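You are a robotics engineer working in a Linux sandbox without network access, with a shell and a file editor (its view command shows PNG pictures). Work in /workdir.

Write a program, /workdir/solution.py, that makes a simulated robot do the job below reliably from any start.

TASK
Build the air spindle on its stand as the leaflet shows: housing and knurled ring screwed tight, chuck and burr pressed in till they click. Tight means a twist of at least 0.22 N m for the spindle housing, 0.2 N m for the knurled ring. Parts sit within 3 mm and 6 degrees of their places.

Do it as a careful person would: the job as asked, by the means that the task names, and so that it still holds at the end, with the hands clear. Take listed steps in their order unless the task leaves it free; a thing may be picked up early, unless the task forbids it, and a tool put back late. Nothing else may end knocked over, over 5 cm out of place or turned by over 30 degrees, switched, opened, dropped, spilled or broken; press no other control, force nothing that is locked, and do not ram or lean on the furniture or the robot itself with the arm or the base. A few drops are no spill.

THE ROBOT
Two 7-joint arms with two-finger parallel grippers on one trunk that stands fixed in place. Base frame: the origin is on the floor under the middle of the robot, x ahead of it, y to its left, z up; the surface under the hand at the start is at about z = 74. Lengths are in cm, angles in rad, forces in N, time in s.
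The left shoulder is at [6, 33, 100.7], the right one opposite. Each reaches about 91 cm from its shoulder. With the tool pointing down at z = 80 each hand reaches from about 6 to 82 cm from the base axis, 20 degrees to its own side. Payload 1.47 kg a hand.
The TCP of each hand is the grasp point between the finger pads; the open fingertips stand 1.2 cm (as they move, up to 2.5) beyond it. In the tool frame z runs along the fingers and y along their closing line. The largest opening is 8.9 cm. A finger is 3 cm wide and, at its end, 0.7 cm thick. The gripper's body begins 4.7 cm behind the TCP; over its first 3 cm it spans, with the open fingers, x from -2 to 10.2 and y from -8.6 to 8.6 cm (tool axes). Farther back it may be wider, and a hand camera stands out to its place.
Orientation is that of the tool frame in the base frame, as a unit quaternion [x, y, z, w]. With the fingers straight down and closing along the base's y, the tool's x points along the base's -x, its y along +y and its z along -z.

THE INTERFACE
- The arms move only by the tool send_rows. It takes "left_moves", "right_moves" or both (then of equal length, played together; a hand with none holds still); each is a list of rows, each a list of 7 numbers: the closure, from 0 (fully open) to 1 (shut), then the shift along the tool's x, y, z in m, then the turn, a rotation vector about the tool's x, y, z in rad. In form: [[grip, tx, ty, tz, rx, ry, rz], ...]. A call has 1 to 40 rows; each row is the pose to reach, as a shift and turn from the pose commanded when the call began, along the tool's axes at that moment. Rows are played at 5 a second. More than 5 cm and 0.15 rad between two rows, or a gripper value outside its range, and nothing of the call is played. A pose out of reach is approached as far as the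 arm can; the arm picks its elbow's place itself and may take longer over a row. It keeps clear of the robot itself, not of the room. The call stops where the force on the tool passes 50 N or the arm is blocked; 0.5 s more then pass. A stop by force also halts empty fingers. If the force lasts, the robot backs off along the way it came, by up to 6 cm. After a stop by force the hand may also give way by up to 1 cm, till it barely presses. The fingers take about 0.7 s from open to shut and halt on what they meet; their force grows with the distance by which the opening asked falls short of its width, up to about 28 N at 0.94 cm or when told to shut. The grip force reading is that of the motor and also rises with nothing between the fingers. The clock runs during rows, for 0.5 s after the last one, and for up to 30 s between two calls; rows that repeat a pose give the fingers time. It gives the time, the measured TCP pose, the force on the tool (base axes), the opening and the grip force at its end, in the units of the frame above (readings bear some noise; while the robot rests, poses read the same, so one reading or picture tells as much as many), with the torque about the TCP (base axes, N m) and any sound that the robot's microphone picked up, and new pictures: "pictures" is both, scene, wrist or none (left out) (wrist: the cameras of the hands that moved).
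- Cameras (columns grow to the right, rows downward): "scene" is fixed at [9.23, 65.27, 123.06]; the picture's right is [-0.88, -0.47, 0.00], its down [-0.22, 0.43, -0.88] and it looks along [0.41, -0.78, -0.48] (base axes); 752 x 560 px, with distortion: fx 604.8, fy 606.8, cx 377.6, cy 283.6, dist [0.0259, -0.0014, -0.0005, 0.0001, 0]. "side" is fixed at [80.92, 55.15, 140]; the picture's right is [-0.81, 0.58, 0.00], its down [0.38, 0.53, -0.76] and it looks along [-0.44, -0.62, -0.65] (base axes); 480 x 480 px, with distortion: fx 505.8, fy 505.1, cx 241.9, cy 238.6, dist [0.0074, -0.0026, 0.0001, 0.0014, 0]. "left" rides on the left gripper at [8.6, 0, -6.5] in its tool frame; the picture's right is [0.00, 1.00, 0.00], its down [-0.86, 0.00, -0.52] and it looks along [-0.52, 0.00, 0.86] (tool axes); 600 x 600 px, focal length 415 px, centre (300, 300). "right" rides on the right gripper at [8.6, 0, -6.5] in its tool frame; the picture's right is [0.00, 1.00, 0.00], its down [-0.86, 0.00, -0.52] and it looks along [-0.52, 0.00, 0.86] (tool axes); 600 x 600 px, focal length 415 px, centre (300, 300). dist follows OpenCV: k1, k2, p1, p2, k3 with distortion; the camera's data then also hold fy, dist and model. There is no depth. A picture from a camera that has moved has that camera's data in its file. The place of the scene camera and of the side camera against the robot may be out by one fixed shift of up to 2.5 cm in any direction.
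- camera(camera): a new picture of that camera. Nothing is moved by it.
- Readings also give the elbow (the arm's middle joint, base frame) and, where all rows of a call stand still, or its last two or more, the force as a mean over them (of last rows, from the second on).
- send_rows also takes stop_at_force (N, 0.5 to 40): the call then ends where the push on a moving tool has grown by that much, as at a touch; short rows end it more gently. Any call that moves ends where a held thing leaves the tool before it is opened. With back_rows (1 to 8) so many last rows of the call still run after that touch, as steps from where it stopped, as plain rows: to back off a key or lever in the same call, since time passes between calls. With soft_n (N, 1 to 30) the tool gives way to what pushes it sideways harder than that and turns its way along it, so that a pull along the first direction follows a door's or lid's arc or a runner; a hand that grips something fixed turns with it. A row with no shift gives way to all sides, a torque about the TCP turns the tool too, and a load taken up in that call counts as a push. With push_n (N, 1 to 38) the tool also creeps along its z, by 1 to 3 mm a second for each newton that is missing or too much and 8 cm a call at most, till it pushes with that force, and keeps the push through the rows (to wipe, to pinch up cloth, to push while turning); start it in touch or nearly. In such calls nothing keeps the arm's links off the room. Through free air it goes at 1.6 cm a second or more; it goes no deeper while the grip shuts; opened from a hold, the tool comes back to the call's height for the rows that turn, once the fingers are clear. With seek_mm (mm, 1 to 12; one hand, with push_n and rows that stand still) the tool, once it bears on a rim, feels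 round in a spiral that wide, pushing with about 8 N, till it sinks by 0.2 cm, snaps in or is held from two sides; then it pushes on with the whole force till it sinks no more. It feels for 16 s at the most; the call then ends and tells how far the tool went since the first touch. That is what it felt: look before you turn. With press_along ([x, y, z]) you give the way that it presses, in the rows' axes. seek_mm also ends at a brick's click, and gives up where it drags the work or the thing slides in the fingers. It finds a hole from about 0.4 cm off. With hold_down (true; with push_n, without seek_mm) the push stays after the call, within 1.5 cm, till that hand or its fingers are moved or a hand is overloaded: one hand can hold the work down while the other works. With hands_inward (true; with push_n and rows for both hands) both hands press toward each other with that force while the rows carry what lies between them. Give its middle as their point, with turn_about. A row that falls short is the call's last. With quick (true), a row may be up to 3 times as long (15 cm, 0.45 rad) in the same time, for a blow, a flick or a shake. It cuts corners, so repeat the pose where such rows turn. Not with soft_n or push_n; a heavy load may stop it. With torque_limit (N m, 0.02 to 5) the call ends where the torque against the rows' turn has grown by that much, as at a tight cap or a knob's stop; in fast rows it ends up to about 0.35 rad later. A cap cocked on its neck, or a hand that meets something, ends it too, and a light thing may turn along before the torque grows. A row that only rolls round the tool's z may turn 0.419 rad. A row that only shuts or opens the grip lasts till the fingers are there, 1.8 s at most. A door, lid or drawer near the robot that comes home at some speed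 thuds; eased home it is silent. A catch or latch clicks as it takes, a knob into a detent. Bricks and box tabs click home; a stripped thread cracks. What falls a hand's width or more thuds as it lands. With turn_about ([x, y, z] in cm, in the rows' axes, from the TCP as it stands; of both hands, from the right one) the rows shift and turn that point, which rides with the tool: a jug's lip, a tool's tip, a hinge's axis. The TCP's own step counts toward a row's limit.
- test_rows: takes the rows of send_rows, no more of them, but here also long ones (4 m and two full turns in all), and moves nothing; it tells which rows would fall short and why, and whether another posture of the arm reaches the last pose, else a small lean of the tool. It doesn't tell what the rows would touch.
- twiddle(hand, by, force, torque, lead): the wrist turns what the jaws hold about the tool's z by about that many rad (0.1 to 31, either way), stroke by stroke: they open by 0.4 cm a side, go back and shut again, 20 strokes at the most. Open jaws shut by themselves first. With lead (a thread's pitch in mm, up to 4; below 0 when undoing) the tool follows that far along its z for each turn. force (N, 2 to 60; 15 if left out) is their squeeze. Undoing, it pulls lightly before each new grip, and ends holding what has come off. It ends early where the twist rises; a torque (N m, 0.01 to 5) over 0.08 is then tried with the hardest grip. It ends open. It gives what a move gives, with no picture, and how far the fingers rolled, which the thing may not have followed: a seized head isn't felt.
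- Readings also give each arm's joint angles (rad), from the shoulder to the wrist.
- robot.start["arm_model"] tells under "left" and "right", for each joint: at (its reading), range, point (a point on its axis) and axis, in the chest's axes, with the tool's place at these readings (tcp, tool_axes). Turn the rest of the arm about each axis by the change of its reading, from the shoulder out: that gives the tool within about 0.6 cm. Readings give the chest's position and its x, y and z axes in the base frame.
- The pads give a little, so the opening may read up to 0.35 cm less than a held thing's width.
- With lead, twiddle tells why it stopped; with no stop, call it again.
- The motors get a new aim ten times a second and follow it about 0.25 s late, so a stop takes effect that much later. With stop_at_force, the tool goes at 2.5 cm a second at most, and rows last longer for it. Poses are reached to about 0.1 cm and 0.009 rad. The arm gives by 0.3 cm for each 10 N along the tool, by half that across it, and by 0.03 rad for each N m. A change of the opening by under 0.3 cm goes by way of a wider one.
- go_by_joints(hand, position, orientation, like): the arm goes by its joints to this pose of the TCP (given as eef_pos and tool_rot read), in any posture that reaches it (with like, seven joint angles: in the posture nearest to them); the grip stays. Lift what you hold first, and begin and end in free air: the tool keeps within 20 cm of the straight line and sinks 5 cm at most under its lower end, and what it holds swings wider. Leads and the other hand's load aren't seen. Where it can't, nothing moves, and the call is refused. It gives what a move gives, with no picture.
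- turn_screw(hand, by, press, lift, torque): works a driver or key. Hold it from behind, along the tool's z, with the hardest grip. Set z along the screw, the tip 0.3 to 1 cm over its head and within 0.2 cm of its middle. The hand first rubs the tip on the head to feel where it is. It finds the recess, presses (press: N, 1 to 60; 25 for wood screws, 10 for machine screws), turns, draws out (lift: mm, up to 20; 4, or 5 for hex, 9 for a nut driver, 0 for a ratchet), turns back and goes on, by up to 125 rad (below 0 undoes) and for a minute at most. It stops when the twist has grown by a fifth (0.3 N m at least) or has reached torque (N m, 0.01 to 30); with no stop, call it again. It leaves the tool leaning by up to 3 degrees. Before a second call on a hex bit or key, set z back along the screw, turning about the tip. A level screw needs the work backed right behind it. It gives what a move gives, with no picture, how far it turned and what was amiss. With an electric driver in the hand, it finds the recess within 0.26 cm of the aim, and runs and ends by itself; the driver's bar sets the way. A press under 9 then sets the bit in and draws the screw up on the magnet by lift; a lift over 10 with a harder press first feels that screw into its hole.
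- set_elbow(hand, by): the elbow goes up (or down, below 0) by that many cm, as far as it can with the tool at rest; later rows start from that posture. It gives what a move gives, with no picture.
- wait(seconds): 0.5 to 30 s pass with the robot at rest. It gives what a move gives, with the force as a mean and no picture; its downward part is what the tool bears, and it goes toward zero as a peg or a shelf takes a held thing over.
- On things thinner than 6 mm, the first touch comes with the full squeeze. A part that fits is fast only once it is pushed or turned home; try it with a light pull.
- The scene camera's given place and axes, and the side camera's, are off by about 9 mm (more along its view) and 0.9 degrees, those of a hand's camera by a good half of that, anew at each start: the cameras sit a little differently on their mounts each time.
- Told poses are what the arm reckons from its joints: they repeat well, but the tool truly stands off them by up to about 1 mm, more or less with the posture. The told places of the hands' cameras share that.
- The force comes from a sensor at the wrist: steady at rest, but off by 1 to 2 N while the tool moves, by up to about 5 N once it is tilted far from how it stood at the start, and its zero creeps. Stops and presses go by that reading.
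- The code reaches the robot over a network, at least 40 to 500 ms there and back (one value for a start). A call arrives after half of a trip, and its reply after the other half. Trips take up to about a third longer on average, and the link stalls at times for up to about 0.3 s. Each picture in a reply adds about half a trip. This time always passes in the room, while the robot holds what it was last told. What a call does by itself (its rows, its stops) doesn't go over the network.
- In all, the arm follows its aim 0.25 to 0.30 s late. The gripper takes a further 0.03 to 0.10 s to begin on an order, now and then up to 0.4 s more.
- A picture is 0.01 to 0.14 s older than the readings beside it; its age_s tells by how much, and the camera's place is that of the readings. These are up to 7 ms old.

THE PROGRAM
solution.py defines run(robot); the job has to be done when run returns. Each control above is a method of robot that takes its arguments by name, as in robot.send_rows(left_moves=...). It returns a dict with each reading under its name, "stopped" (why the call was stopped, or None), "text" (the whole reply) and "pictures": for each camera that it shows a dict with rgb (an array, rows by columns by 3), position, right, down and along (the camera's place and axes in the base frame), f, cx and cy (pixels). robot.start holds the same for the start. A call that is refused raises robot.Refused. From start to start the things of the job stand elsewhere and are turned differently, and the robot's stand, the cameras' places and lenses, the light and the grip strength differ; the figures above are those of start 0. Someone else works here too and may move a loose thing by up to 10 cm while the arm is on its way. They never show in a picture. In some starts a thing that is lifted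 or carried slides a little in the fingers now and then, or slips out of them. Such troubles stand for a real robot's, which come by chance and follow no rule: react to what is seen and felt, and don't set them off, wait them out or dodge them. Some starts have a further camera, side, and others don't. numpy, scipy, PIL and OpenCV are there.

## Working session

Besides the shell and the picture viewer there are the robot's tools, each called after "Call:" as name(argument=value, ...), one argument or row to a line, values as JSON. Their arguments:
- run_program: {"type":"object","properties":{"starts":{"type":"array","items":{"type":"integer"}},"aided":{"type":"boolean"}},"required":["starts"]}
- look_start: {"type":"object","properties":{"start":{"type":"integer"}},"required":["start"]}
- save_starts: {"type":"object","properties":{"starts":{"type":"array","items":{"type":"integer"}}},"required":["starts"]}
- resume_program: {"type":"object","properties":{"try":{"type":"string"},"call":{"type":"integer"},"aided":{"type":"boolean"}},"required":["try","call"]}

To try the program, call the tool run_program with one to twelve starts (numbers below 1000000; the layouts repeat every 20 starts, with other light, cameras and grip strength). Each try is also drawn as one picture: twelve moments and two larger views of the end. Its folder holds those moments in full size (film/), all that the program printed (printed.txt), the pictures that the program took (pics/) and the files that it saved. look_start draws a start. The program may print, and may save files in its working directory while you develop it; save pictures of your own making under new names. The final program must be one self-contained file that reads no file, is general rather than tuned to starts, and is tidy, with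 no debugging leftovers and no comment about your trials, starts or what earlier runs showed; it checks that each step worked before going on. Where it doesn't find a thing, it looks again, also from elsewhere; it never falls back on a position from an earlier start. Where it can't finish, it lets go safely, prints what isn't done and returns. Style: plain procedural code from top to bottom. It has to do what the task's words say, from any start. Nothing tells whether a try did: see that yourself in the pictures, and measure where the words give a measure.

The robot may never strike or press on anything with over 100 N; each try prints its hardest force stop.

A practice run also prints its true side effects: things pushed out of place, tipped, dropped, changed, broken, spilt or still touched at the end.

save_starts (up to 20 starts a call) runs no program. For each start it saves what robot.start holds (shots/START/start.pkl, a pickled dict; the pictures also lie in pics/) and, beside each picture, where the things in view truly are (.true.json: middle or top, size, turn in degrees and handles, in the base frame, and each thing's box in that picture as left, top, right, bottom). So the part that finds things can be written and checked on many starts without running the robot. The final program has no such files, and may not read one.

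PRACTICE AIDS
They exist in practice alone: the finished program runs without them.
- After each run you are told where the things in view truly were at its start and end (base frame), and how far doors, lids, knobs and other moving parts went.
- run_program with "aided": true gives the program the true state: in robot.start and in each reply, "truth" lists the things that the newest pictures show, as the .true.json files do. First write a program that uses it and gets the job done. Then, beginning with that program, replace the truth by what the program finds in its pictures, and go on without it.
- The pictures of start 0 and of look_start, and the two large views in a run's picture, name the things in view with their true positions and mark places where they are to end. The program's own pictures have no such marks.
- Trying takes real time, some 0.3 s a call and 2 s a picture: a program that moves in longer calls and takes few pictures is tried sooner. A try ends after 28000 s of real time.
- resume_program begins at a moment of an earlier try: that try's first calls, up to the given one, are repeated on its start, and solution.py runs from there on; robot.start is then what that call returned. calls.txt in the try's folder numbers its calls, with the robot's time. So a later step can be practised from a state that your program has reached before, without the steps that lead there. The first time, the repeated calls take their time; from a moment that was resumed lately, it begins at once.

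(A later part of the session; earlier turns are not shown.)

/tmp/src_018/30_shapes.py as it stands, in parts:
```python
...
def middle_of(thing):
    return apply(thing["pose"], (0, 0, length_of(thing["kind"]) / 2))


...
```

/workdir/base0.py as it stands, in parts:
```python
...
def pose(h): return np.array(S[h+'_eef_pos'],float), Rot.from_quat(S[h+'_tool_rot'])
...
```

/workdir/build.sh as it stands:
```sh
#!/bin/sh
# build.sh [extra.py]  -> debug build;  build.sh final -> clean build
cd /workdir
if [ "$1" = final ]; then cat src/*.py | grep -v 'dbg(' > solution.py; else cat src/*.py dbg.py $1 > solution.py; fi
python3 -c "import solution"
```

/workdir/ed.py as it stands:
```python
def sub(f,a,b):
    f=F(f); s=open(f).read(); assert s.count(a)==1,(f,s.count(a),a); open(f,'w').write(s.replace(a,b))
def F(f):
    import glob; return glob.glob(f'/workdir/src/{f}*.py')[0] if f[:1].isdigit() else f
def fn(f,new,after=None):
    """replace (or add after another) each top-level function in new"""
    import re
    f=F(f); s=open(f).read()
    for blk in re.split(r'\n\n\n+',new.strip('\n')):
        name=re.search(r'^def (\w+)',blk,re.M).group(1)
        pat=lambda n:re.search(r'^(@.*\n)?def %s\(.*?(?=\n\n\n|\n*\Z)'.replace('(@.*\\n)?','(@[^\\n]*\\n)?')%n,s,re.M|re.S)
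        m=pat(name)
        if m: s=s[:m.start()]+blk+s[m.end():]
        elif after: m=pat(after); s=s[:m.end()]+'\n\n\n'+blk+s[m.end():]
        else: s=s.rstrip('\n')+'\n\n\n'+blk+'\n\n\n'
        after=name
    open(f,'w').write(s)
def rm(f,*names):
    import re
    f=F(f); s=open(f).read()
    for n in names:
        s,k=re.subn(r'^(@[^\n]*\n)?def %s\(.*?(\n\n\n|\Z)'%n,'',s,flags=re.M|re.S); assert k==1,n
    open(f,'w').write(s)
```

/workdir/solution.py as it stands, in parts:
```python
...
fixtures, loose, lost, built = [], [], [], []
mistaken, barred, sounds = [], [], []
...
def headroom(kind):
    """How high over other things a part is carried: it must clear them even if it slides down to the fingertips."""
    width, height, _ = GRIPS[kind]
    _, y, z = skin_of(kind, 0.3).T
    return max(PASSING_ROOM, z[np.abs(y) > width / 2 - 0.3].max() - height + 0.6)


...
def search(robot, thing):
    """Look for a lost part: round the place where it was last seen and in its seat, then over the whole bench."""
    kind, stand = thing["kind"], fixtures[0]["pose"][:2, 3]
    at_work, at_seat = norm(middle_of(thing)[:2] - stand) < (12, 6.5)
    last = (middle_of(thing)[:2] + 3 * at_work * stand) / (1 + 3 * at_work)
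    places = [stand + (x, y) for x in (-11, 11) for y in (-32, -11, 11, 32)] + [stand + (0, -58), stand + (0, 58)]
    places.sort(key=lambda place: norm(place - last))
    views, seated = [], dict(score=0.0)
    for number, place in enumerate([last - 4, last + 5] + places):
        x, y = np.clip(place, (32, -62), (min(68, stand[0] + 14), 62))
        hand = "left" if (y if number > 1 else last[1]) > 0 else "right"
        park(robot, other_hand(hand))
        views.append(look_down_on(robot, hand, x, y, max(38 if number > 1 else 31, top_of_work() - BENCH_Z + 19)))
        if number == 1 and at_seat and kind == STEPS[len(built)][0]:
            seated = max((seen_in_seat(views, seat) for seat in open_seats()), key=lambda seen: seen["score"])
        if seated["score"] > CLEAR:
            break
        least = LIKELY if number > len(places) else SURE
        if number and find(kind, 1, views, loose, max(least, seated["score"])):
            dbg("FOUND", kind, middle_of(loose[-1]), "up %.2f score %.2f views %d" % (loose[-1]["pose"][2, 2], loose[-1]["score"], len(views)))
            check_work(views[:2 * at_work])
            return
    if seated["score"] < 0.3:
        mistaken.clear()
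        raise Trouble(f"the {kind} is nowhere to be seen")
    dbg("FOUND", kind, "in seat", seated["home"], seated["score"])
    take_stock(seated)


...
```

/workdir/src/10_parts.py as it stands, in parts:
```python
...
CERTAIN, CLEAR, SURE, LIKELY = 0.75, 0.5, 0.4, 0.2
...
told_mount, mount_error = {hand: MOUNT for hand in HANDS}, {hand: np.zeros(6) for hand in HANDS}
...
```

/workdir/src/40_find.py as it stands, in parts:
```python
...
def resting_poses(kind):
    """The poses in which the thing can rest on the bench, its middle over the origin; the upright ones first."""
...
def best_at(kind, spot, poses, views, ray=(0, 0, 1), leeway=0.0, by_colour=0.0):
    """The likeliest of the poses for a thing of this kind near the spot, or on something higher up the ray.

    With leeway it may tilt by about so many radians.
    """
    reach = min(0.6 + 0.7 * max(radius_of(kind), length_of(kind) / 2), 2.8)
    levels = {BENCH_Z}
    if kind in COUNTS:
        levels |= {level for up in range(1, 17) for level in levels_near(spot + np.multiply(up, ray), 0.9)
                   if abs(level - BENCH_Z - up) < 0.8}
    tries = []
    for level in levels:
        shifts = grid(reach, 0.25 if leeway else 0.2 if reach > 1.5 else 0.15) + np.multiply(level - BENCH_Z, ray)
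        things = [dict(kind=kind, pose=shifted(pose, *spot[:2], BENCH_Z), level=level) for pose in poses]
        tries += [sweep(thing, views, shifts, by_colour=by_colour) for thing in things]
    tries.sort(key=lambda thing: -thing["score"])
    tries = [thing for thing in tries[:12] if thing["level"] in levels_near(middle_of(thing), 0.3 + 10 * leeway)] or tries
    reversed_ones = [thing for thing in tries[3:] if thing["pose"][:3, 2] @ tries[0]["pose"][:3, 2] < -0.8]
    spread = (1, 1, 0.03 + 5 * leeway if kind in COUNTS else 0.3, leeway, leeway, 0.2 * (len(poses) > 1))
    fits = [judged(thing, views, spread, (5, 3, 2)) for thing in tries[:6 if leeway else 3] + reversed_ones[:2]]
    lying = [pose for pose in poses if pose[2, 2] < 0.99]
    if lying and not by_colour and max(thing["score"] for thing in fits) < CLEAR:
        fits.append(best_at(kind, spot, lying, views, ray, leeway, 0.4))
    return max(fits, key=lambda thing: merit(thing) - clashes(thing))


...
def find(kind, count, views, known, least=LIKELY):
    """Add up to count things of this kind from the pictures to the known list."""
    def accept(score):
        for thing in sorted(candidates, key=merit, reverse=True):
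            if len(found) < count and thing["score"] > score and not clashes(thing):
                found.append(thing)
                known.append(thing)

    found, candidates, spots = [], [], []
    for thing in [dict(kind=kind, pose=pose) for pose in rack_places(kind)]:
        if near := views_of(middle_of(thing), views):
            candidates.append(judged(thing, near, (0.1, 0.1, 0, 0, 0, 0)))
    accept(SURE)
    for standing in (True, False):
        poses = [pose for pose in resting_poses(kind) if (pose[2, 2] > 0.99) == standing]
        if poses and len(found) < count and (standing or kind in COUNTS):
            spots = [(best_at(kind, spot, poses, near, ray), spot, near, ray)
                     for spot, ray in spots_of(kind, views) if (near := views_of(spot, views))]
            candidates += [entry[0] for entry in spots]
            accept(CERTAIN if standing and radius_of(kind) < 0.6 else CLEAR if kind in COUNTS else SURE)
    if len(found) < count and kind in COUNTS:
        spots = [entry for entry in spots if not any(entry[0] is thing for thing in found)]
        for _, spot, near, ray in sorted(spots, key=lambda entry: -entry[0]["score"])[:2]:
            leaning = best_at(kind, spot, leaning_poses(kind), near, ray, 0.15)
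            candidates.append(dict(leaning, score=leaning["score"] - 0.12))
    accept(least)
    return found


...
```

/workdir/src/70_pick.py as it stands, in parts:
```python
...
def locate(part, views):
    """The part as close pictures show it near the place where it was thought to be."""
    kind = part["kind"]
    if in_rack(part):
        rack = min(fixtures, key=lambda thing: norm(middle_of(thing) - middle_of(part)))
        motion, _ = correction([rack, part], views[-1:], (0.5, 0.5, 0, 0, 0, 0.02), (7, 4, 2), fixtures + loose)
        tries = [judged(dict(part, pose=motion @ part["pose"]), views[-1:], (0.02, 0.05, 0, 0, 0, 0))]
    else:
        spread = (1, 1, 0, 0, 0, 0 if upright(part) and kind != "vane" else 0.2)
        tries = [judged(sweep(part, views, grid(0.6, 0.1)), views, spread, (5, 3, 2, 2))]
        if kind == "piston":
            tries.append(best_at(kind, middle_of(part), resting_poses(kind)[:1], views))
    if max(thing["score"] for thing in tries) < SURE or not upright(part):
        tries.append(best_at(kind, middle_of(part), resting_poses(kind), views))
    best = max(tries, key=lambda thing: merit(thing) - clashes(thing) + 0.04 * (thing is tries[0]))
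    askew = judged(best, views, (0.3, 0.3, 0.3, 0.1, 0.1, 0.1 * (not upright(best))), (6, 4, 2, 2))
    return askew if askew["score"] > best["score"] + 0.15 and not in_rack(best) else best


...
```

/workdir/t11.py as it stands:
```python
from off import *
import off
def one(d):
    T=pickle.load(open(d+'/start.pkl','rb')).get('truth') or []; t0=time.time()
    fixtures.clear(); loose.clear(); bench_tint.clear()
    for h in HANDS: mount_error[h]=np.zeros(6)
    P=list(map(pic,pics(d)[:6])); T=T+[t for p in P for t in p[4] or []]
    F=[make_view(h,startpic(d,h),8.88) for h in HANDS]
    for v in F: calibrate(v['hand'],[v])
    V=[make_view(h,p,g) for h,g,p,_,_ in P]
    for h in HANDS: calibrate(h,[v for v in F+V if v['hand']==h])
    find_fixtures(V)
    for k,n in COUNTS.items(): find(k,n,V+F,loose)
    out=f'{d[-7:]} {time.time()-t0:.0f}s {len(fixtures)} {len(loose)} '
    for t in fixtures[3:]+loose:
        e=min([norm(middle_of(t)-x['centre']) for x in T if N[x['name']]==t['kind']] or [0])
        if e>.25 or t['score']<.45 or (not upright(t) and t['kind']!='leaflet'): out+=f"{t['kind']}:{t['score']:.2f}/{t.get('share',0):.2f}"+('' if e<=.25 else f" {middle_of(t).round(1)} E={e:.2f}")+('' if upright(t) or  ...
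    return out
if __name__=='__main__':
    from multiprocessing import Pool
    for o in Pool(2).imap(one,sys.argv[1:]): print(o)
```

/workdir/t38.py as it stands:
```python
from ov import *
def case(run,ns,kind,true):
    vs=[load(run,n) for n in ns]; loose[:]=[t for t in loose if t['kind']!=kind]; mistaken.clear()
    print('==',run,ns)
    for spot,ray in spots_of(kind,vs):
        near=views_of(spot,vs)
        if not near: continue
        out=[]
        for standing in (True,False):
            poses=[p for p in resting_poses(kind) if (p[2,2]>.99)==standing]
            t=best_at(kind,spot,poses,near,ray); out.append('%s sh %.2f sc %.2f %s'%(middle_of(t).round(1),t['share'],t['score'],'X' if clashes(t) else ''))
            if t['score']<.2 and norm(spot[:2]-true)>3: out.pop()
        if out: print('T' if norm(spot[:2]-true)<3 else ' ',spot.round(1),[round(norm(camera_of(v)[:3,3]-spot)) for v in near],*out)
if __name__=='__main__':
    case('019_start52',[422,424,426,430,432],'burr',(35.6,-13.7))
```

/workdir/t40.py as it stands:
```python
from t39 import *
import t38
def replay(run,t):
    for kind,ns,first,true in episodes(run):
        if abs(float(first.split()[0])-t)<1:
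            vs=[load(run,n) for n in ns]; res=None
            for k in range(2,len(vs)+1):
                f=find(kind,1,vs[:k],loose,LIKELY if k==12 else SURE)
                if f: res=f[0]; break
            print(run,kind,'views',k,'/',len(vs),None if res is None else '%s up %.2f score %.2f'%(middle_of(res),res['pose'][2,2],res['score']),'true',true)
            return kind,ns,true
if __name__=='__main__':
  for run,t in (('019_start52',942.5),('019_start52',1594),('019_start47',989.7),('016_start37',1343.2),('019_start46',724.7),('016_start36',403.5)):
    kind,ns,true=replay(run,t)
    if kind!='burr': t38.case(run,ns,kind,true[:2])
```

```bash
cd /workdir; cat > /tmp/e9.py <<'EOF'
import sys; sys.path.insert(0,'/workdir')
from ed import *
sub('60','''        mistaken.clear()
''','''        mistaken.clear()
        thing["pose"] = fixtures[0]["pose"]
''')
EOF
python3 /tmp/e9.py; ./build.sh; python3 -c "
import solution as s
print({k:round(s.headroom(k),1) for k in s.GRIPS})"; python3 t11.py runs/019_start{61,63,49,58,95,46}
```

```text
{'piston': np.float64(1.4), 'bronze plate': np.float64(1.8), 'bearing': 1.3, 'rotor': np.float64(2.3), 'liner': np.float64(2.4), 'vane': np.float64(1.9), 'red plate': 1.3, 'housing': np.float64(4.0), 'nose': np.float64(3.3), 'bellows': 1.3, 'ring': np.float64(1.7), 'chuck': np.float64(2.1), 'burr': np.float64(2.4)}
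start61 44s 6 20 
start63 66s 6 20 piston:0.80/0.80 TILT-0.0; 
start49 64s 6 20 ring:0.32/0.49; nose:0.80/0.80 [ 48.2 -16.1  77.3] E=0.28; chuck:0.27/0.59 TILT0.0; piston:0.69/0.70 [32.8 22.6 75.7] E=0.36; piston:0.49/0.67 [38.4  7.8 75.4] E=0.51; piston:0.47/0.57 [59.1 -5.8 74.9] E=0.48; vane:0.79/0.79 [ 38.4 -15.3  76.7] E=0.31; vane:0.71/0.74 [ 38.4 -22.5  76.7] E=0.29; vane:0.69/0.76 [ 38.4 -18.9  76.7] E=0.30; vane:0.66/0.66 [ 38.4 -26.2  76.7] E=0.28; 
start58 81s 6 20 bearing:0.59/0.59 [57.6 34.5 74.4] E=0.36; rotor:0.34/0.61; piston:0.71/0.75 [56.7 30.1 74.9] E=0.26; 
start95 34s 6 20 
start46 82s 6 20 housing:0.40/0.56; 
```

```bash
cd /workdir; grep -H -e SURVEY -e "SNAP 1[0-9] " runs/019*/dbg.txt | sed 's/runs.019_//; s/.dbg.txt//' | awk '!s[$1 $3]++' | cut -c1-100; grep -e "PICK chuck" -e "PICK ring" runs/019*/dbg.txt | sed 's/runs.019_//; s/.dbg.txt//; s/  */ /g' | awk '{print $1,$4,$(NF-2),$NF}' | tr '\n' ';'
```

```text
start45:  29.4 SURVEY 7 20 [] []
start45:  29.4    # SNAP 16 cpu 17
start46:  30.1 SURVEY 7 20 [] []
start46:  30.1    # SNAP 16 cpu 24
start47:  29.9 SURVEY 7 20 [] []
start47:  29.9    # SNAP 16 cpu 26
start49:  27.8 SURVEY 7 20 [] []
start49:  27.8    # SNAP 16 cpu 25
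start51:  27.4 SURVEY 7 20 [] []
start51:  27.4    # SNAP 16 cpu 23
start52:  28.3 SURVEY 7 20 [] []
start52:  28.3    # SNAP 15 cpu 18
start53:  27.7 SURVEY 7 20 [] []
start53:  27.7    # SNAP 15 cpu 23
start54:  26.0 SURVEY 7 20 [] []
start54:  26.0    # SNAP 15 cpu 29
start58:  27.7 SURVEY 7 20 [] []
start58:  27.7    # SNAP 16 cpu 27
start61:  30.8 SURVEY 7 20 [] []
start61:  30.8    # SNAP 15 cpu 18
start63:  26.4 SURVEY 7 20 ['piston'] []
start63:  26.4    # SNAP 16 cpu 22
start95:  29.3 SURVEY 7 20 [] []
start95:  29.3    # SNAP 15 cpu 17
start45: ring 0.32 0.44;start45:1013.6 right 0.81 0.84;start45:1043.9 left 0.63 0.69;start46:1023.1 right 0.35 0.48;start46:1125.3 right 0.62 0.69;start47: ring 0.36 0.54;start47: chuck 0.81 0.86;start51: ring 0.41 0.58;start51: chuck 0.89 0.89;start52: ring 0.38 0.53;start52: chuck 0.76 0.77;start52: chuck 0.11 0.24;start52: chuck 0.38 0.59;start52: chuck 0.50 0.53;start52: chuck 0.57 0.63;start52: chuck 0.64 0.66;start53: ring 0.53 0.68;start53: ring 0.43 0.62;start53:1102.4 right 0.71 0.74;start58: ring 0.42 0.59;start58: ring 0.46 0.80;start58: chuck 0.83 0.85;start61: ring 0.33 0.49;start61: ring 0.38 0.55;start61:1021.1 right 0.61 0.72;start63: ring 0.45 0.65;start63: ring 0.41 0.58;start63: chuck 0.78 0.79;start95:1277.5 right 0.36 0.50;start95:1403.9 right 0.75 0.77;
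```

```bash
cd /workdir; cat > /tmp/e10.py <<'EOF'
import sys; sys.path.insert(0,'/workdir')
from ed import *
sub('40','''    lying = [pose for pose in poses if pose[2, 2] < 0.99]
    if lying and not by_colour and max(thing["score"] for thing in fits) < CLEAR:
        fits.append(best_at(kind, spot, lying, views, ray, leeway, 0.4))
''','')
sub('40','''        for _, spot, near, ray in sorted(spots,''','''        for _, spot, near, ray in spots[:2]:
            candidates.append(best_at(kind, spot, resting_poses(kind), near, ray, by_colour=0.4))
        for _, spot, near, ray in sorted(spots,''')
sub('70','''        tries.append(best_at(kind, middle_of(part), resting_poses(kind), views))
''','''        tries += [best_at(kind, middle_of(part), resting_poses(kind), views, by_colour=weight) for weight in (0, 0.4)]
''')
sub('t11.py','''    F=[make_view''','''    told_mount.update(P[0][3].get('told_mount',{}))
    F=[make_view''')
EOF
python3 /tmp/e10.py; ./build.sh; python3 t11.py runs/019_start{49,58}; python3 -c "
from t40 import *
replay('019_start46',724.7)"
```

```text
start49 43s 6 20 ring:0.40/0.55; chuck:0.25/0.45; piston:0.69/0.70 [32.8 22.6 75.7] E=0.36; piston:0.62/0.69 [59.2 -6.  74.9] E=0.28; 
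start58 52s 6 20 bearing:0.59/0.59 [57.6 34.5 74.4] E=0.36; rotor:0.34/0.61; piston:0.71/0.75 [56.7 30.1 74.9] E=0.26; 
019_start46 nose views 2 / 12 [56.54  6.32 75.43] up -0.12 score 0.66 true [56.72  6.36 75.43]
```

Call:
run_program(
  starts=[40,42,44,48,50,56,57,59,69,74,65,115],
  aided=true,
)

```text
start 40: the program ran to its end; ended at 872 s after 319 calls; force stops 0; side effects: none; picture: runs/020_start40/film.png
truly, at the start (base frame, cm): float piston middle [45.2, 3.5, 75.0], turned -29.0 degrees; fibre vane middle [33.5, -20.6, 76.7], turned 0.0 degrees; float piston middle [48.7, 7.4, 75.0], turned -120.0 degrees; fibre vane middle [33.5, -24.2, 76.7], turned 0.0 degrees; float piston middle [58.9, 22.2, 75.0], turned 135.0 degrees; fibre vane middle [33.5, -27.8, 76.7], turned 0.0 degrees; float piston middle [71.7, 14.4, 75.0], turned 164.0 degrees; fibre vane middle [33.5, -31.4, 76.7], turned 0.0 degrees; bronze end plate middle [46.1, -21.2, 75.4], turned -127.0 degrees; red end plate middle [27.3, 5.8, 74.5], turned 21.0 degrees; ball bearing middle [35.1, 2.1, 74.4], turned -96.0 degrees; ball bearing middle [57.5, -6.5, 74.4], turned 163.0 degrees; slotted rotor middle [33.2, -7.7, 75.7], turned -21.0 degrees; motor liner middle [28.3, 28.0, 76.3], turned -96.0 degrees; spindle nose middle [47.8, -34.7, 77.3], turned 33.0 degrees; rubber bellows middle [38.8, -41.3, 75.2], turned 72.0 degrees
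truly, at the end (base frame, cm): float piston middle [46.8, -4.7, 79.0], turned -12.0 degrees; fibre vane middle [46.7, -6.2, 83.1], turned 172.0 degrees; float piston middle [44.2, -7.3, 79.0], turned -136.0 degrees; fibre vane middle [44.3, -5.8, 83.1], turned -8.0 degrees; float piston middle [44.2, -4.7, 79.0], turned 122.0 degrees; fibre vane middle [45.4, -7.2, 83.1], turned 80.0 degrees; float piston middle [46.8, -7.3, 79.0], turned 104.0 degrees; fibre vane middle [45.7, -4.9, 83.1], turned -99.0 degrees; bronze end plate middle [45.5, -6.0, 79.7], turned -110.0 degrees; red end plate middle [45.5, -6.0, 85.6], turned 21.0 degrees; ball bearing middle [45.5, -6.0, 80.7], turned -104.0 degrees; ball bearing middle [45.5, -6.0, 86.1], turned 178.0 degrees; slotted rotor middle [45.5, -6.0, 84.0], turned 81.0 degrees; motor liner middle [45.5, -6.0, 83.1], turned -141.0 degrees; spindle nose middle [45.5, -6.0, 90.4], turned 64.0 degrees; rubber bellows middle [45.5, -5.9, 89.0], turned 117.0 degrees
The spindle is built.

start 42: the program ran to its end; ended at 1021 s after 345 calls; force stops 0; side effects: none; picture: runs/020_start42/film.png
truly, at the start (base frame, cm): float piston middle [56.9, 42.1, 75.0], turned 152.0 degrees; fibre vane middle [43.5, -10.6, 76.7], turned 0.0 degrees; float piston middle [58.7, 0.4, 76.2], turned -91.0 degrees; fibre vane middle [43.5, -14.2, 76.7], turned 0.0 degrees; float piston middle [45.6, 13.2, 75.0], turned -176.0 degrees; fibre vane middle [43.5, -17.8, 76.7], turned 0.0 degrees; float piston middle [50.0, 21.7, 75.0], turned -18.0 degrees; fibre vane middle [43.5, -21.4, 76.7], turned 0.0 degrees; bronze end plate middle [47.4, 1.3, 75.4], turned 68.0 degrees; red end plate middle [67.9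, -0.7, 74.5], turned -30.0 degrees; ball bearing middle [69.6, 40.3, 74.4], turned 57.0 degrees; ball bearing middle [50.0, 32.1, 74.4], turned 78.0 degrees; slotted rotor middle [54.6, 15.0, 75.7], turned -180.0 degrees; motor liner middle [59.8, 17.0, 76.3], turned -132.0 degrees; spindle nose middle [40.4, 6.2, 77.3], turned 9.0 degrees; rubber bellows middle [50.7, -15.8, 75.2], turned 128.0 degrees
truly, at the end (base frame, cm): float piston middle [54.2, 2.7, 79.0], turned 106.0 degrees; fibre vane middle [55.7, 5.2, 83.1], turned -93.0 degrees; fibre vane middle [55.4, 2.8, 83.1], turned -95.0 degrees; float piston middle [54.3, 5.3, 79.0], turned -172.0 degrees; fibre vane middle [56.8, 3.9, 83.1], turned -6.0 degrees; float piston middle [56.8, 5.2, 79.0], turned -11.0 degrees; fibre vane middle [54.1, 4.2, 83.1], turned -6.0 degrees; bronze end plate middle [55.5, 4.0, 79.7], turned 68.0 degrees; red end plate middle [55.5, 4.0, 85.6], turned -15.0 degrees; ball bearing middle [55.5, 4.0, 86.1], turned 25.0 degrees; ball bearing middle [55.5, 4.0, 80.7], turned 45.0 degrees; slotted rotor middle [55.5, 4.0, 84.0], turned -95.0 degrees; motor liner middle [55.5, 4.0, 83.1], turned -148.0 degrees; spindle nose middle [55.5, 4.0, 90.4], turned -2.0 degrees; rubber bellows middle [55.6, 4.0, 89.0], turned 132.0 degrees; spindle housing middle [55.5, 4.0, 82.9], turned -162.0 degrees
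Setback at the housing: stopped in row 11 (left hand): the held thing left the tool; the commanded pose is now the measured one
Setback at the ring: stopped in row 18 (right hand): the held thing left the tool; the commanded pose is now the measured one
The spindle is built.

start 44: the program ran to its end; ended at 982 s after 365 calls; force stops 0; side effects: none; picture: runs/020_start44/film.png
truly, at the start (base frame, cm): float piston middle [45.4, 26.2, 75.0], turned 112.0 degrees; fibre vane middle [33.5, -20.6, 76.7], turned 0.0 degrees; float piston middle [24.5, 21.3, 75.0], turned 113.0 degrees; fibre vane middle [33.5, -24.2, 76.7], turned 0.0 degrees; float piston middle [31.2, 1.1, 75.0], turned -171.0 degrees; fibre vane middle [33.5, -27.8, 76.7], turned 0.0 degrees; float piston middle [31.2, 24.3, 75.0], turned 15.0 degrees; fibre vane middle [33.5, -31.4, 76.7], turned 0.0 degrees; bronze end plate middle [47.0, 6.8, 75.4], turned -18.0 degrees; red end plate middle [42.1, -23.4, 74.5], turned 48.0 degrees; ball bearing middle [55.1, 1.5, 74.4], turned -172.0 degrees; ball bearing middle [39.2, 18.5, 74.4], turned -168.0 degrees; slotted rotor middle [56.3, -5.2, 77.7], turned -138.0 degrees; motor liner middle [56.7, 10.9, 76.3], turned -10.0 degrees; spindle nose middle [23.9, -21.2, 77.3], turned -23.0 degrees; rubber bellows middle [51.5, -45.7, 75.2], turned 117.0 degrees
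truly, at the end (base frame, cm): float piston middle [44.2, -4.7, 79.0], turned 82.0 degrees; fibre vane middle [46.7, -6.3, 83.1], turned -11.0 degrees; fibre vane middle [45.2, -7.3, 83.1], turned 78.0 degrees; float piston middle [44.2, -7.3, 79.0], turned -172.0 degrees; fibre vane middle [45.8, -4.7, 83.1], turned -102.0 degrees; float piston middle [46.8, -7.3, 79.0], turned -146.0 degrees; fibre vane middle [44.3, -5.8, 83.1], turned -12.0 degrees; bronze end plate middle [45.5, -6.0, 79.7], turned -33.0 degrees; red end plate middle [45.5, -6.0, 85.6], turned 63.0 degrees; ball bearing middle [45.5, -6.0, 86.1], turned 168.0 degrees; ball bearing middle [45.5, -6.0, 80.7], turned 163.0 degrees; slotted rotor middle [45.5, -6.0, 84.0], turned -102.0 degrees; motor liner middle [45.6, -6.0, 83.1], turned -25.0 degrees; spindle nose middle [45.5, -6.0, 90.4], turned -23.0 degrees; rubber bellows middle [45.5, -6.0, 89.0], turned 161.0 degrees; spindle housing middle [45.5, -6.0, 82.9], turned -80.0 degrees
Setback at the piston: stopped in row 27 (left hand): the held thing left the tool; the commanded pose is now the measured one
Setback at the bearing: stopped in row 22 (left hand): the held thing left the tool; the commanded pose is now the measured one
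The spindle is built.

start 48: the program ran to its end; ended at 828 s after 316 calls; force stops 0; side effects: none; picture: runs/020_start48/film.png
truly, at the start (base frame, cm): float piston middle [52.2, 31.2, 75.0], turned -24.0 degrees; fibre vane middle [43.5, -20.6, 76.7], turned 0.0 degrees; float piston middle [40.2, -9.2, 75.0], turned 98.0 degrees; fibre vane middle [43.5, -24.2, 76.7], turned 0.0 degrees; float piston middle [53.3, -2.6, 76.2], turned 125.0 degrees; fibre vane middle [43.5, -27.8, 76.7], turned 0.0 degrees; float piston middle [37.5, 0.0, 75.0], turned -58.0 degrees; fibre vane middle [43.5, -31.4, 76.7], turned 0.0 degrees; bronze end plate middle [66.5, -2.8, 75.4], turned -4.0 degrees; red end plate middle [44.0, -2.7, 74.5], turned -125.0 degrees; ball bearing middle [57.7, 7.7, 74.4], turned 116.0 degrees; ball bearing middle [55.6, 26.3, 74.4], turned 102.0 degrees; slotted rotor middle [62.4, -12.5, 77.7], turned -95.0 degrees; motor liner middle [38.5, 15.1, 76.3], turned 101.0 degrees; spindle nose middle [58.4, -47.0, 77.3], turned -126.0 degrees; rubber bellows middle [47.3, -42.0, 75.2], turned 7.0 degrees
truly, at the end (base frame, cm): fibre vane middle [56.7, -6.4, 83.1], turned 161.0 degrees; float piston middle [56.8, -7.3, 79.0], turned 68.0 degrees; fibre vane middle [55.1, -7.1, 83.1], turned 71.0 degrees; float piston middle [54.2, -7.2, 79.0], turned 95.0 degrees; fibre vane middle [55.9, -4.9, 83.1], turned -109.0 degrees; float piston middle [56.7, -4.7, 79.0], turned -34.0 degrees; fibre vane middle [54.2, -5.6, 83.1], turned -19.0 degrees; bronze end plate middle [55.5, -6.0, 79.7], turned -5.0 degrees; red end plate middle [55.5, -6.0, 85.6], turned -139.0 degrees; ball bearing middle [55.5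, -6.0, 86.1], turned 103.0 degrees; slotted rotor middle [55.5, -6.0, 84.0], turned -109.0 degrees; motor liner middle [55.5, -6.0, 83.1], turned 101.0 degrees; spindle nose middle [55.5, -6.0, 90.4], turned -84.0 degrees; rubber bellows middle [55.5, -6.0, 89.0], turned 49.0 degrees; spindle housing middle [55.5, -6.0, 82.9], turned 64.0 degrees; knurled ring middle [55.5, -6.0, 87.8], turned -63.0 degrees
The spindle is built.

start 50: the program ran to its end; ended at 862 s after 311 calls; force stops 0; side effects: none; picture: runs/020_start50/film.png
truly, at the start (base frame, cm): float piston middle [32.3, 38.7, 75.0], turned 11.0 degrees; fibre vane middle [33.5, -10.6, 76.7], turned 0.0 degrees; float piston middle [47.7, 9.2, 76.2], turned -161.0 degrees; fibre vane middle [33.5, -14.2, 76.7], turned 0.0 degrees; float piston middle [47.9, 21.8, 75.0], turned -21.0 degrees; fibre vane middle [33.5, -17.8, 76.7], turned 0.0 degrees; float piston middle [47.5, 13.5, 75.0], turned -23.0 degrees; fibre vane middle [33.5, -21.4, 76.7], turned 0.0 degrees; bronze end plate middle [26.3, 26.0, 75.4], turned -19.0 degrees; red end plate middle [57.8, 14.8, 74.5], turned 111.0 degrees; ball bearing middle [49.9, -12.8, 74.4], turned -99.0 degrees; ball bearing middle [29.3, -2.2, 74.4], turned -96.0 degrees; slotted rotor middle [36.1, -34.8, 77.7], turned -128.0 degrees; motor liner middle [52.6, -4.3, 76.3], turned -159.0 degrees; spindle nose middle [50.5, -19.2, 77.3], turned -88.0 degrees; rubber bellows middle [63.7, -13.9, 75.2], turned -86.0 degrees
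truly, at the end (base frame, cm): float piston middle [46.8, 5.3, 79.0], turned -8.0 degrees; fibre vane middle [46.8, 3.9, 83.1], turned 179.0 degrees; float piston middle [46.8, 2.7, 79.0], turned -125.0 degrees; fibre vane middle [45.6, 5.2, 83.1], turned -92.0 degrees; float piston middle [44.2, 5.3, 79.0], turned -33.0 degrees; fibre vane middle [45.4, 2.6, 83.1], turned 86.0 degrees; float piston middle [44.3, 2.7, 79.0], turned -37.0 degrees; fibre vane middle [44.2, 4.1, 83.1], turned -3.0 degrees; bronze end plate middle [45.5, 4.0, 79.7], turned -34.0 degrees; red end plate middle [45.5, 4.0, 85.6], turned 97.0 degrees; ball bearing middle [45.5, 4.0, 86.1], turned -105.0 degrees; ball bearing middle [45.5, 4.0, 80.7], turned -106.0 degrees; slotted rotor middle [45.5, 4.0, 84.0], turned -93.0 degrees; motor liner middle [45.5, 4.0, 83.1], turned -159.0 degrees; spindle nose middle [45.5, 4.0, 90.4], turned -70.0 degrees; rubber bellows middle [45.5, 4.0, 89.0], turned -55.0 degrees
The spindle is built.

start 56: the program ran to its end; ended at 883 s after 325 calls; force stops 0; side effects: none; picture: runs/020_start56/film.png
truly, at the start (base frame, cm): float piston middle [53.4, 34.2, 75.0], turned 123.0 degrees; fibre vane middle [48.5, -15.6, 76.7], turned 0.0 degrees; float piston middle [82.9, 20.9, 75.0], turned -52.0 degrees; fibre vane middle [48.5, -19.2, 76.7], turned 0.0 degrees; float piston middle [57.6, -9.8, 75.0], turned -9.0 degrees; fibre vane middle [48.5, -22.8, 76.7], turned 0.0 degrees; float piston middle [54.4, 7.1, 75.0], turned 41.0 degrees; fibre vane middle [48.5, -26.4, 76.7], turned 0.0 degrees; bronze end plate middle [44.8, 1.6, 75.4], turned -49.0 degrees; red end plate middle [59.7, -18.1, 74.5], turned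 157.0 degrees; ball bearing middle [70.5, 25.2, 74.4], turned -22.0 degrees; ball bearing middle [68.5, 32.8, 74.4], turned -62.0 degrees; slotted rotor middle [70.7, -32.7, 77.7], turned 164.0 degrees; motor liner middle [58.8, 13.2, 76.3], turned 12.0 degrees; spindle nose middle [50.3, -34.7, 77.3], turned 174.0 degrees; rubber bellows middle [54.9, -26.6, 75.2], turned -110.0 degrees
truly, at the end (base frame, cm): float piston middle [61.8, 0.3, 79.0], turned 101.0 degrees; fibre vane middle [61.7, -1.4, 83.1], turned 161.0 degrees; float piston middle [59.2, 0.3, 79.0], turned -96.0 degrees; fibre vane middle [60.9, 0.1, 83.1], turned -110.0 degrees; float piston middle [61.8, -2.2, 79.0], turned -10.0 degrees; fibre vane middle [60.1, -2.2, 83.1], turned 70.0 degrees; float piston middle [59.2, -2.2, 79.0], turned 11.0 degrees; fibre vane middle [59.3, -0.6, 83.1], turned -16.0 degrees; bronze end plate middle [60.5, -1.0, 79.7], turned -49.0 degrees; red end plate middle [60.5, -1.0, 85.6], turned -174.0 degrees; ball bearing middle [60.5, -1.0, 86.1], turned -49.0 degrees; ball bearing middle [60.5, -1.0, 80.7], turned -93.0 degrees; slotted rotor middle [60.5, -1.0, 84.0], turned 161.0 degrees; motor liner middle [60.5, -1.0, 83.1], turned -3.0 degrees; spindle nose middle [60.5, -1.0, 90.4], turned -160.0 degrees; rubber bellows middle [60.5, -1.0, 89.0], turned -85.0 degrees
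The spindle is built.

start 57: the program ran to its end; ended at 873 s after 325 calls; force stops 0; side effects: none; picture: runs/020_start57/film.png
truly, at the start (base frame, cm): float piston middle [48.6, 35.5, 75.0], turned 142.0 degrees; fibre vane middle [33.5, -15.6, 76.7], turned 0.0 degrees; float piston middle [33.8, 4.3, 75.0], turned -126.0 degrees; fibre vane middle [33.5, -19.2, 76.7], turned 0.0 degrees; float piston middle [32.9, -1.1, 75.0], turned 6.0 degrees; fibre vane middle [33.5, -22.8, 76.7], turned 0.0 degrees; float piston middle [26.7, -0.6, 75.0], turned 38.0 degrees; fibre vane middle [33.5, -26.4, 76.7], turned 0.0 degrees; bronze end plate middle [40.0, 6.6, 75.4], turned 49.0 degrees; red end plate middle [57.8, 3.9, 74.5], turned -3.0 degrees; ball bearing middle [51.7, 31.3, 74.4], turned -88.0 degrees; ball bearing middle [27.1, 17.6, 74.4], turned 154.0 degrees; slotted rotor middle [44.6, -9.0, 77.7], turned -44.0 degrees; motor liner middle [37.9, 39.0, 76.3], turned -56.0 degrees; spindle nose middle [58.1, -30.6, 77.3], turned -145.0 degrees; rubber bellows middle [26.2, -19.8, 75.2], turned 92.0 degrees
truly, at the end (base frame, cm): float piston middle [44.2, 0.3, 79.0], turned 97.0 degrees; fibre vane middle [45.4, -2.1, 83.1], turned -97.0 degrees; float piston middle [46.7, 0.3, 79.0], turned -98.0 degrees; fibre vane middle [46.8, -1.1, 83.1], turned -7.0 degrees; float piston middle [44.2, -2.3, 79.0], turned -8.0 degrees; fibre vane middle [45.7, 0.3, 83.1], turned -94.0 degrees; float piston middle [46.7, -2.3, 79.0], turned -7.0 degrees; fibre vane middle [44.1, -0.8, 83.1], turned -5.0 degrees; bronze end plate middle [45.5, -1.0, 79.7], turned 49.0 degrees; red end plate middle [45.5, -1.0, 85.6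], turned -4.0 degrees; ball bearing middle [45.6, -1.0, 86.1], turned -134.0 degrees; ball bearing middle [45.6, -1.0, 80.7], turned 156.0 degrees; slotted rotor middle [45.6, -1.0, 84.0], turned -95.0 degrees; motor liner middle [45.5, -1.0, 83.1], turned -131.0 degrees; spindle nose middle [45.5, -1.0, 90.4], turned -121.0 degrees; rubber bellows middle [45.6, -1.0, 89.0], turned 83.0 degrees
Setback at the rotor: stopped in row 8 (right hand): the held thing left the tool; the commanded pose is now the measured one
The spindle is built.

start 59: the program ran to its end; ended at 945 s after 345 calls; force stops 0; side effects: none; picture: runs/020_start59/film.png
truly, at the start (base frame, cm): float piston middle [44.4, 22.6, 75.0], turned -148.0 degrees; fibre vane middle [33.5, -20.6, 76.7], turned 0.0 degrees; float piston middle [55.8, -3.6, 75.0], turned 71.0 degrees; fibre vane middle [33.5, -24.2, 76.7], turned 0.0 degrees; float piston middle [60.0, 8.8, 74.4], turned -48.0 degrees; fibre vane middle [33.5, -27.8, 76.7], turned 0.0 degrees; float piston middle [64.9, 20.8, 75.0], turned 5.0 degrees; fibre vane middle [33.5, -31.4, 76.7], turned 0.0 degrees; bronze end plate middle [32.9, -8.9, 75.4], turned 161.0 degrees; red end plate middle [36.3, -43.7, 74.5], turned 109.0 degrees; ball bearing middle [43.7, 28.4, 74.4], turned 149.0 degrees; ball bearing middle [58.3, 6.3, 74.4], turned -136.0 degrees; slotted rotor middle [48.8, -27.1, 77.7], turned -118.0 degrees; motor liner middle [51.6, 19.4, 76.3], turned 32.0 degrees; spindle nose middle [43.4, -19.1, 77.3], turned -18.0 degrees; rubber bellows middle [58.0, -13.7, 75.2], turned -55.0 degrees
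truly, at the end (base frame, cm): fibre vane middle [45.4, -7.1, 83.1], turned 80.0 degrees; float piston middle [46.8, -7.2, 79.0], turned 40.0 degrees; fibre vane middle [44.4, -5.8, 83.1], turned -9.0 degrees; float piston middle [46.8, -4.7, 79.0], turned 122.0 degrees; fibre vane middle [46.9, -6.2, 83.1], turned 170.0 degrees; float piston middle [44.2, -4.7, 79.0], turned -55.0 degrees; fibre vane middle [45.8, -4.8, 83.1], turned -100.0 degrees; bronze end plate middle [45.5, -6.0, 79.7], turned 160.0 degrees; red end plate middle [45.5, -6.0, 85.6], turned 168.0 degrees; ball bearing middle [45.6, -6.0, 80.7], turned 119.0 degrees; ball bearing middle [45.6, -6.0, 86.1], turned -153.0 degrees; slotted rotor middle [45.6, -6.0, 84.0], turned -10.0 degrees; motor liner middle [45.5, -6.0, 83.1], turned 2.0 degrees; spindle nose middle [45.5, -6.0, 90.4], turned -8.0 degrees; rubber bellows middle [45.5, -6.0, 89.0], turned -61.0 degrees; spindle housing middle [45.5, -6.0, 82.9], turned -102.0 degrees
Setback at the housing: the housing does not go in
The spindle is built.

start 69: the program ran to its end; ended at 808 s after 299 calls; force stops 0; side effects: none; picture: runs/020_start69/film.png
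truly, at the start (base frame, cm): float piston middle [59.5, -6.0, 75.0], turned -171.0 degrees; fibre vane middle [38.5, -15.6, 76.7], turned 0.0 degrees; float piston middle [63.2, 20.7, 75.0], turned 3.0 degrees; fibre vane middle [38.5, -19.2, 76.7], turned 0.0 degrees; float piston middle [38.2, 7.9, 75.0], turned 146.0 degrees; fibre vane middle [38.5, -22.8, 76.7], turned 0.0 degrees; float piston middle [33.1, 22.8, 75.8], turned -85.0 degrees; fibre vane middle [38.5, -26.4, 76.7], turned 0.0 degrees; bronze end plate middle [48.2, 10.1, 75.4], turned -134.0 degrees; red end plate middle [30.8, 6.4, 74.5], turned -7.0 degrees; ball bearing middle [32.6, 23.2, 74.4], turned 78.0 degrees; ball bearing middle [52.9, 21.7, 74.4], turned 56.0 degrees; slotted rotor middle [51.0, -30.6, 77.7], turned -58.0 degrees; motor liner middle [49.6, 38.0, 76.3], turned -5.0 degrees; spindle nose middle [48.3, -16.4, 77.3], turned 71.0 degrees; rubber bellows middle [46.4, -41.3, 75.2], turned -96.0 degrees
truly, at the end (base frame, cm): float piston middle [49.2, 0.3, 79.0], turned 173.0 degrees; fibre vane middle [51.9, -1.2, 83.1], turned 170.0 degrees; float piston middle [49.2, -2.3, 79.0], turned -28.0 degrees; fibre vane middle [50.7, 0.2, 83.1], turned -100.0 degrees; float piston middle [51.7, -2.3, 79.0], turned 146.0 degrees; fibre vane middle [50.3, -2.4, 83.1], turned 83.0 degrees; float piston middle [51.8, 0.3, 79.0], turned -87.0 degrees; fibre vane middle [49.4, -0.8, 83.1], turned -8.0 degrees; bronze end plate middle [50.5, -1.0, 79.7], turned -149.0 degrees; red end plate middle [50.5, -1.0, 85.6], turned 7.0 degrees; ball bearing middle [50.5, -1.0, 80.7], turned 65.0 degrees; ball bearing middle [50.5, -1.0, 86.1], turned 22.0 degrees; slotted rotor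 middle [50.5, -1.0, 84.0], turned -9.0 degrees; motor liner middle [50.5, -1.0, 83.1], turned -36.0 degrees; spindle nose middle [50.5, -1.0, 90.4], turned 90.0 degrees; rubber bellows middle [50.5, -1.0, 89.0], turned -52.0 degrees
The spindle is built.

start 74: the program ran to its end; ended at 872 s after 308 calls; force stops 0; side effects: none; picture: runs/020_start74/film.png
truly, at the start (base frame, cm): float piston middle [60.7, 15.3, 75.0], turned -74.0 degrees; fibre vane middle [33.5, -20.6, 76.7], turned 0.0 degrees; float piston middle [33.6, -3.2, 75.0], turned 47.0 degrees; fibre vane middle [33.5, -24.2, 76.7], turned 0.0 degrees; float piston middle [65.2, 20.3, 75.0], turned -33.0 degrees; fibre vane middle [33.5, -27.8, 76.7], turned 0.0 degrees; float piston middle [48.6, 21.2, 75.0], turned -177.0 degrees; fibre vane middle [33.5, -31.4, 76.7], turned 0.0 degrees; bronze end plate middle [39.9, -21.2, 75.4], turned -3.0 degrees; red end plate middle [60.6, -7.5, 74.5], turned -150.0 degrees; ball bearing middle [34.4, -10.8, 74.4], turned 150.0 degrees; ball bearing middle [37.9, 27.4, 74.4], turned -66.0 degrees; slotted rotor middle [54.2, 2.6, 77.7], turned 75.0 degrees; motor liner middle [42.6, 8.4, 76.3], turned 117.0 degrees; spindle nose middle [37.9, -29.6, 77.3], turned 90.0 degrees; rubber bellows middle [47.2, -25.8, 75.2], turned -163.0 degrees
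truly, at the end (base frame, cm): float piston middle [44.2, -7.3, 79.0], turned -104.0 degrees; fibre vane middle [46.8, -6.2, 83.1], turned 168.0 degrees; float piston middle [46.8, -7.3, 79.0], turned 1.0 degrees; fibre vane middle [45.3, -7.2, 83.1], turned 80.0 degrees; float piston middle [44.2, -4.7, 79.0], turned -63.0 degrees; fibre vane middle [45.8, -4.7, 83.1], turned -102.0 degrees; float piston middle [46.8, -4.7, 79.0], turned -177.0 degrees; fibre vane middle [44.3, -5.8, 83.1], turned -11.0 degrees; bronze end plate middle [45.5, -6.0, 79.7], turned 26.0 degrees; red end plate middle [45.5, -6.0, 85.6], turned -134.0 degrees; ball bearing middle [45.5, -6.0, 86.1], turned 151.0 degrees; ball bearing middle [45.5, -6.0, 80.7], turned -101.0 degrees; slotted rotor middle [45.5, -6.0, 84.0], turned 79.0 degrees; motor liner middle [45.5, -6.0, 83.1], turned 117.0 degrees; spindle nose middle [45.5, -6.0, 90.4], turned 96.0 degrees; rubber bellows middle [45.6, -6.0, 89.0], turned -140.0 degrees
The spindle is built.

start 65: the program ran to its end; ended at 1168 s after 405 calls; force stops 0; side effects: none; picture: runs/020_start65/film.png
truly, at the start (base frame, cm): float piston middle [42.0, 30.7, 75.0], turned -39.0 degrees; fibre vane middle [33.5, -20.6, 76.7], turned 0.0 degrees; float piston middle [24.5, -3.2, 75.0], turned -96.0 degrees; fibre vane middle [33.5, -24.2, 76.7], turned 0.0 degrees; float piston middle [54.2, -10.0, 75.0], turned 136.0 degrees; fibre vane middle [33.5, -27.8, 76.7], turned 0.0 degrees; float piston middle [35.8, 3.8, 75.0], turned -114.0 degrees; fibre vane middle [33.5, -31.4, 76.7], turned 0.0 degrees; bronze end plate middle [30.4, -8.9, 75.4], turned -174.0 degrees; red end plate middle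 [59.9, -18.4, 74.5], turned -73.0 degrees; ball bearing middle [51.3, 11.4, 74.4], turned -165.0 degrees; ball bearing middle [47.4, 22.0, 74.4], turned -91.0 degrees; slotted rotor middle [58.2, -3.2, 77.7], turned 136.0 degrees; motor liner middle [44.1, 8.9, 76.3], turned 28.0 degrees; spindle nose middle [60.4, -9.4, 77.3], turned 19.0 degrees; rubber bellows middle [48.2, -18.0, 75.2], turned 54.0 degrees
truly, at the end (base frame, cm): float piston middle [46.8, -4.7, 79.0], turned -55.0 degrees; fibre vane middle [46.8, -6.3, 83.1], turned 165.0 degrees; fibre vane middle [45.2, -7.1, 83.1], turned 73.0 degrees; float piston middle [44.2, -4.7, 79.0], turned 103.0 degrees; fibre vane middle [46.0, -4.6, 83.1], turned -108.0 degrees; float piston middle [44.2, -7.2, 79.0], turned -123.0 degrees; fibre vane middle [44.5, -5.6, 83.1], turned -19.0 degrees; bronze end plate middle [45.5, -6.0, 79.7], turned 170.0 degrees; red end plate middle [45.5, -6.0, 85.6], turned -42.0 degrees; ball bearing middle [45.5, -6.0, 86.1], turned 165.0 degrees; ball bearing middle [45.6, -5.9, 80.7], turned -122.0 degrees; slotted rotor middle [45.6, -6.0, 84.0], turned 163.0 degrees; motor liner middle [45.5, -6.0, 83.1], turned 13.0 degrees; spindle nose middle [45.5, -5.9, 90.4], turned 22.0 degrees; rubber bellows middle [45.5, -5.9, 89.0], turned 48.0 degrees; spindle housing middle [45.5, -6.0, 82.9], turned -98.0 degrees
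Setback at the rotor: stopped in row 11 (right hand): the held thing left the tool; the commanded pose is now the measured one
Setback at the rotor: stopped in row 10 (right hand): the held thing left the tool; the commanded pose is now the measured one
Setback at the nose: stopped in row 16 (right hand): the held thing left the tool; the commanded pose is now the measured one
The spindle is built.

start 115: the program ran to its end; ended at 1074 s after 388 calls; force stops 0; side effects: none; picture: runs/020_start115/film.png
truly, at the start (base frame, cm): float piston middle [57.6, 24.1, 75.0], turned -131.0 degrees; fibre vane middle [53.5, -20.6, 76.7], turned 0.0 degrees; float piston middle [60.0, -16.1, 75.0], turned 56.0 degrees; fibre vane middle [53.5, -24.2, 76.7], turned 0.0 degrees; float piston middle [76.1, 7.9, 75.0], turned -27.0 degrees; fibre vane middle [53.5, -27.8, 76.7], turned 0.0 degrees; float piston middle [79.8, 5.9, 75.0], turned 18.0 degrees; fibre vane middle [53.5, -31.4, 76.7], turned 0.0 degrees; bronze end plate middle [77.0, -5.1, 75.4], turned -168.0 degrees; red end plate middle [51.9, -41.2, 74.5], turned -165.0 degrees; ball bearing middle [61.1, 5.1, 74.4], turned -46.0 degrees; ball bearing middle [74.0, 13.3, 74.4], turned -92.0 degrees; slotted rotor middle [62.3, -22.0, 77.7], turned 131.0 degrees; motor liner middle [51.6, 1.8, 76.3], turned 150.0 degrees; spindle nose middle [81.3, -30.4, 77.3], turned 33.0 degrees; rubber bellows middle [72.7, -33.7, 75.2], turned 151.0 degrees
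truly, at the end (base frame, cm): float piston middle [64.2, -4.7, 79.0], turned -124.0 degrees; fibre vane middle [66.6, -6.5, 83.1], turned 156.0 degrees; float piston middle [66.8, -7.3, 79.0], turned 41.0 degrees; fibre vane middle [65.0, -7.0, 83.1], turned 64.0 degrees; float piston middle [64.2, -7.2, 79.0], turned -56.0 degrees; fibre vane middle [66.1, -4.8, 83.1], turned -116.0 degrees; float piston middle [66.8, -4.7, 79.0], turned -12.0 degrees; fibre vane middle [64.5, -5.5, 83.1], turned -26.0 degrees; bronze end plate middle [65.5, -6.0, 79.7], turned -168.0 degrees; red end plate middle [65.5, -6.0, 85.6], turned -135.0 degrees; ball bearing middle [65.5, -6.0, 80.7], turned 15.0 degrees; ball bearing middle [65.5, -6.0, 86.1], turned -123.0 degrees; slotted rotor middle [65.5, -6.0, 84.0], turned 154.0 degrees; motor liner middle [65.5, -6.0, 83.1], turned 150.0 degrees; spindle nose middle [65.5, -6.0, 90.4], turned 80.0 degrees; rubber bellows middle [65.6, -6.0, 89.0], turned -178.0 degrees
Setback at the housing: the housing does not go in
The spindle is built.
```

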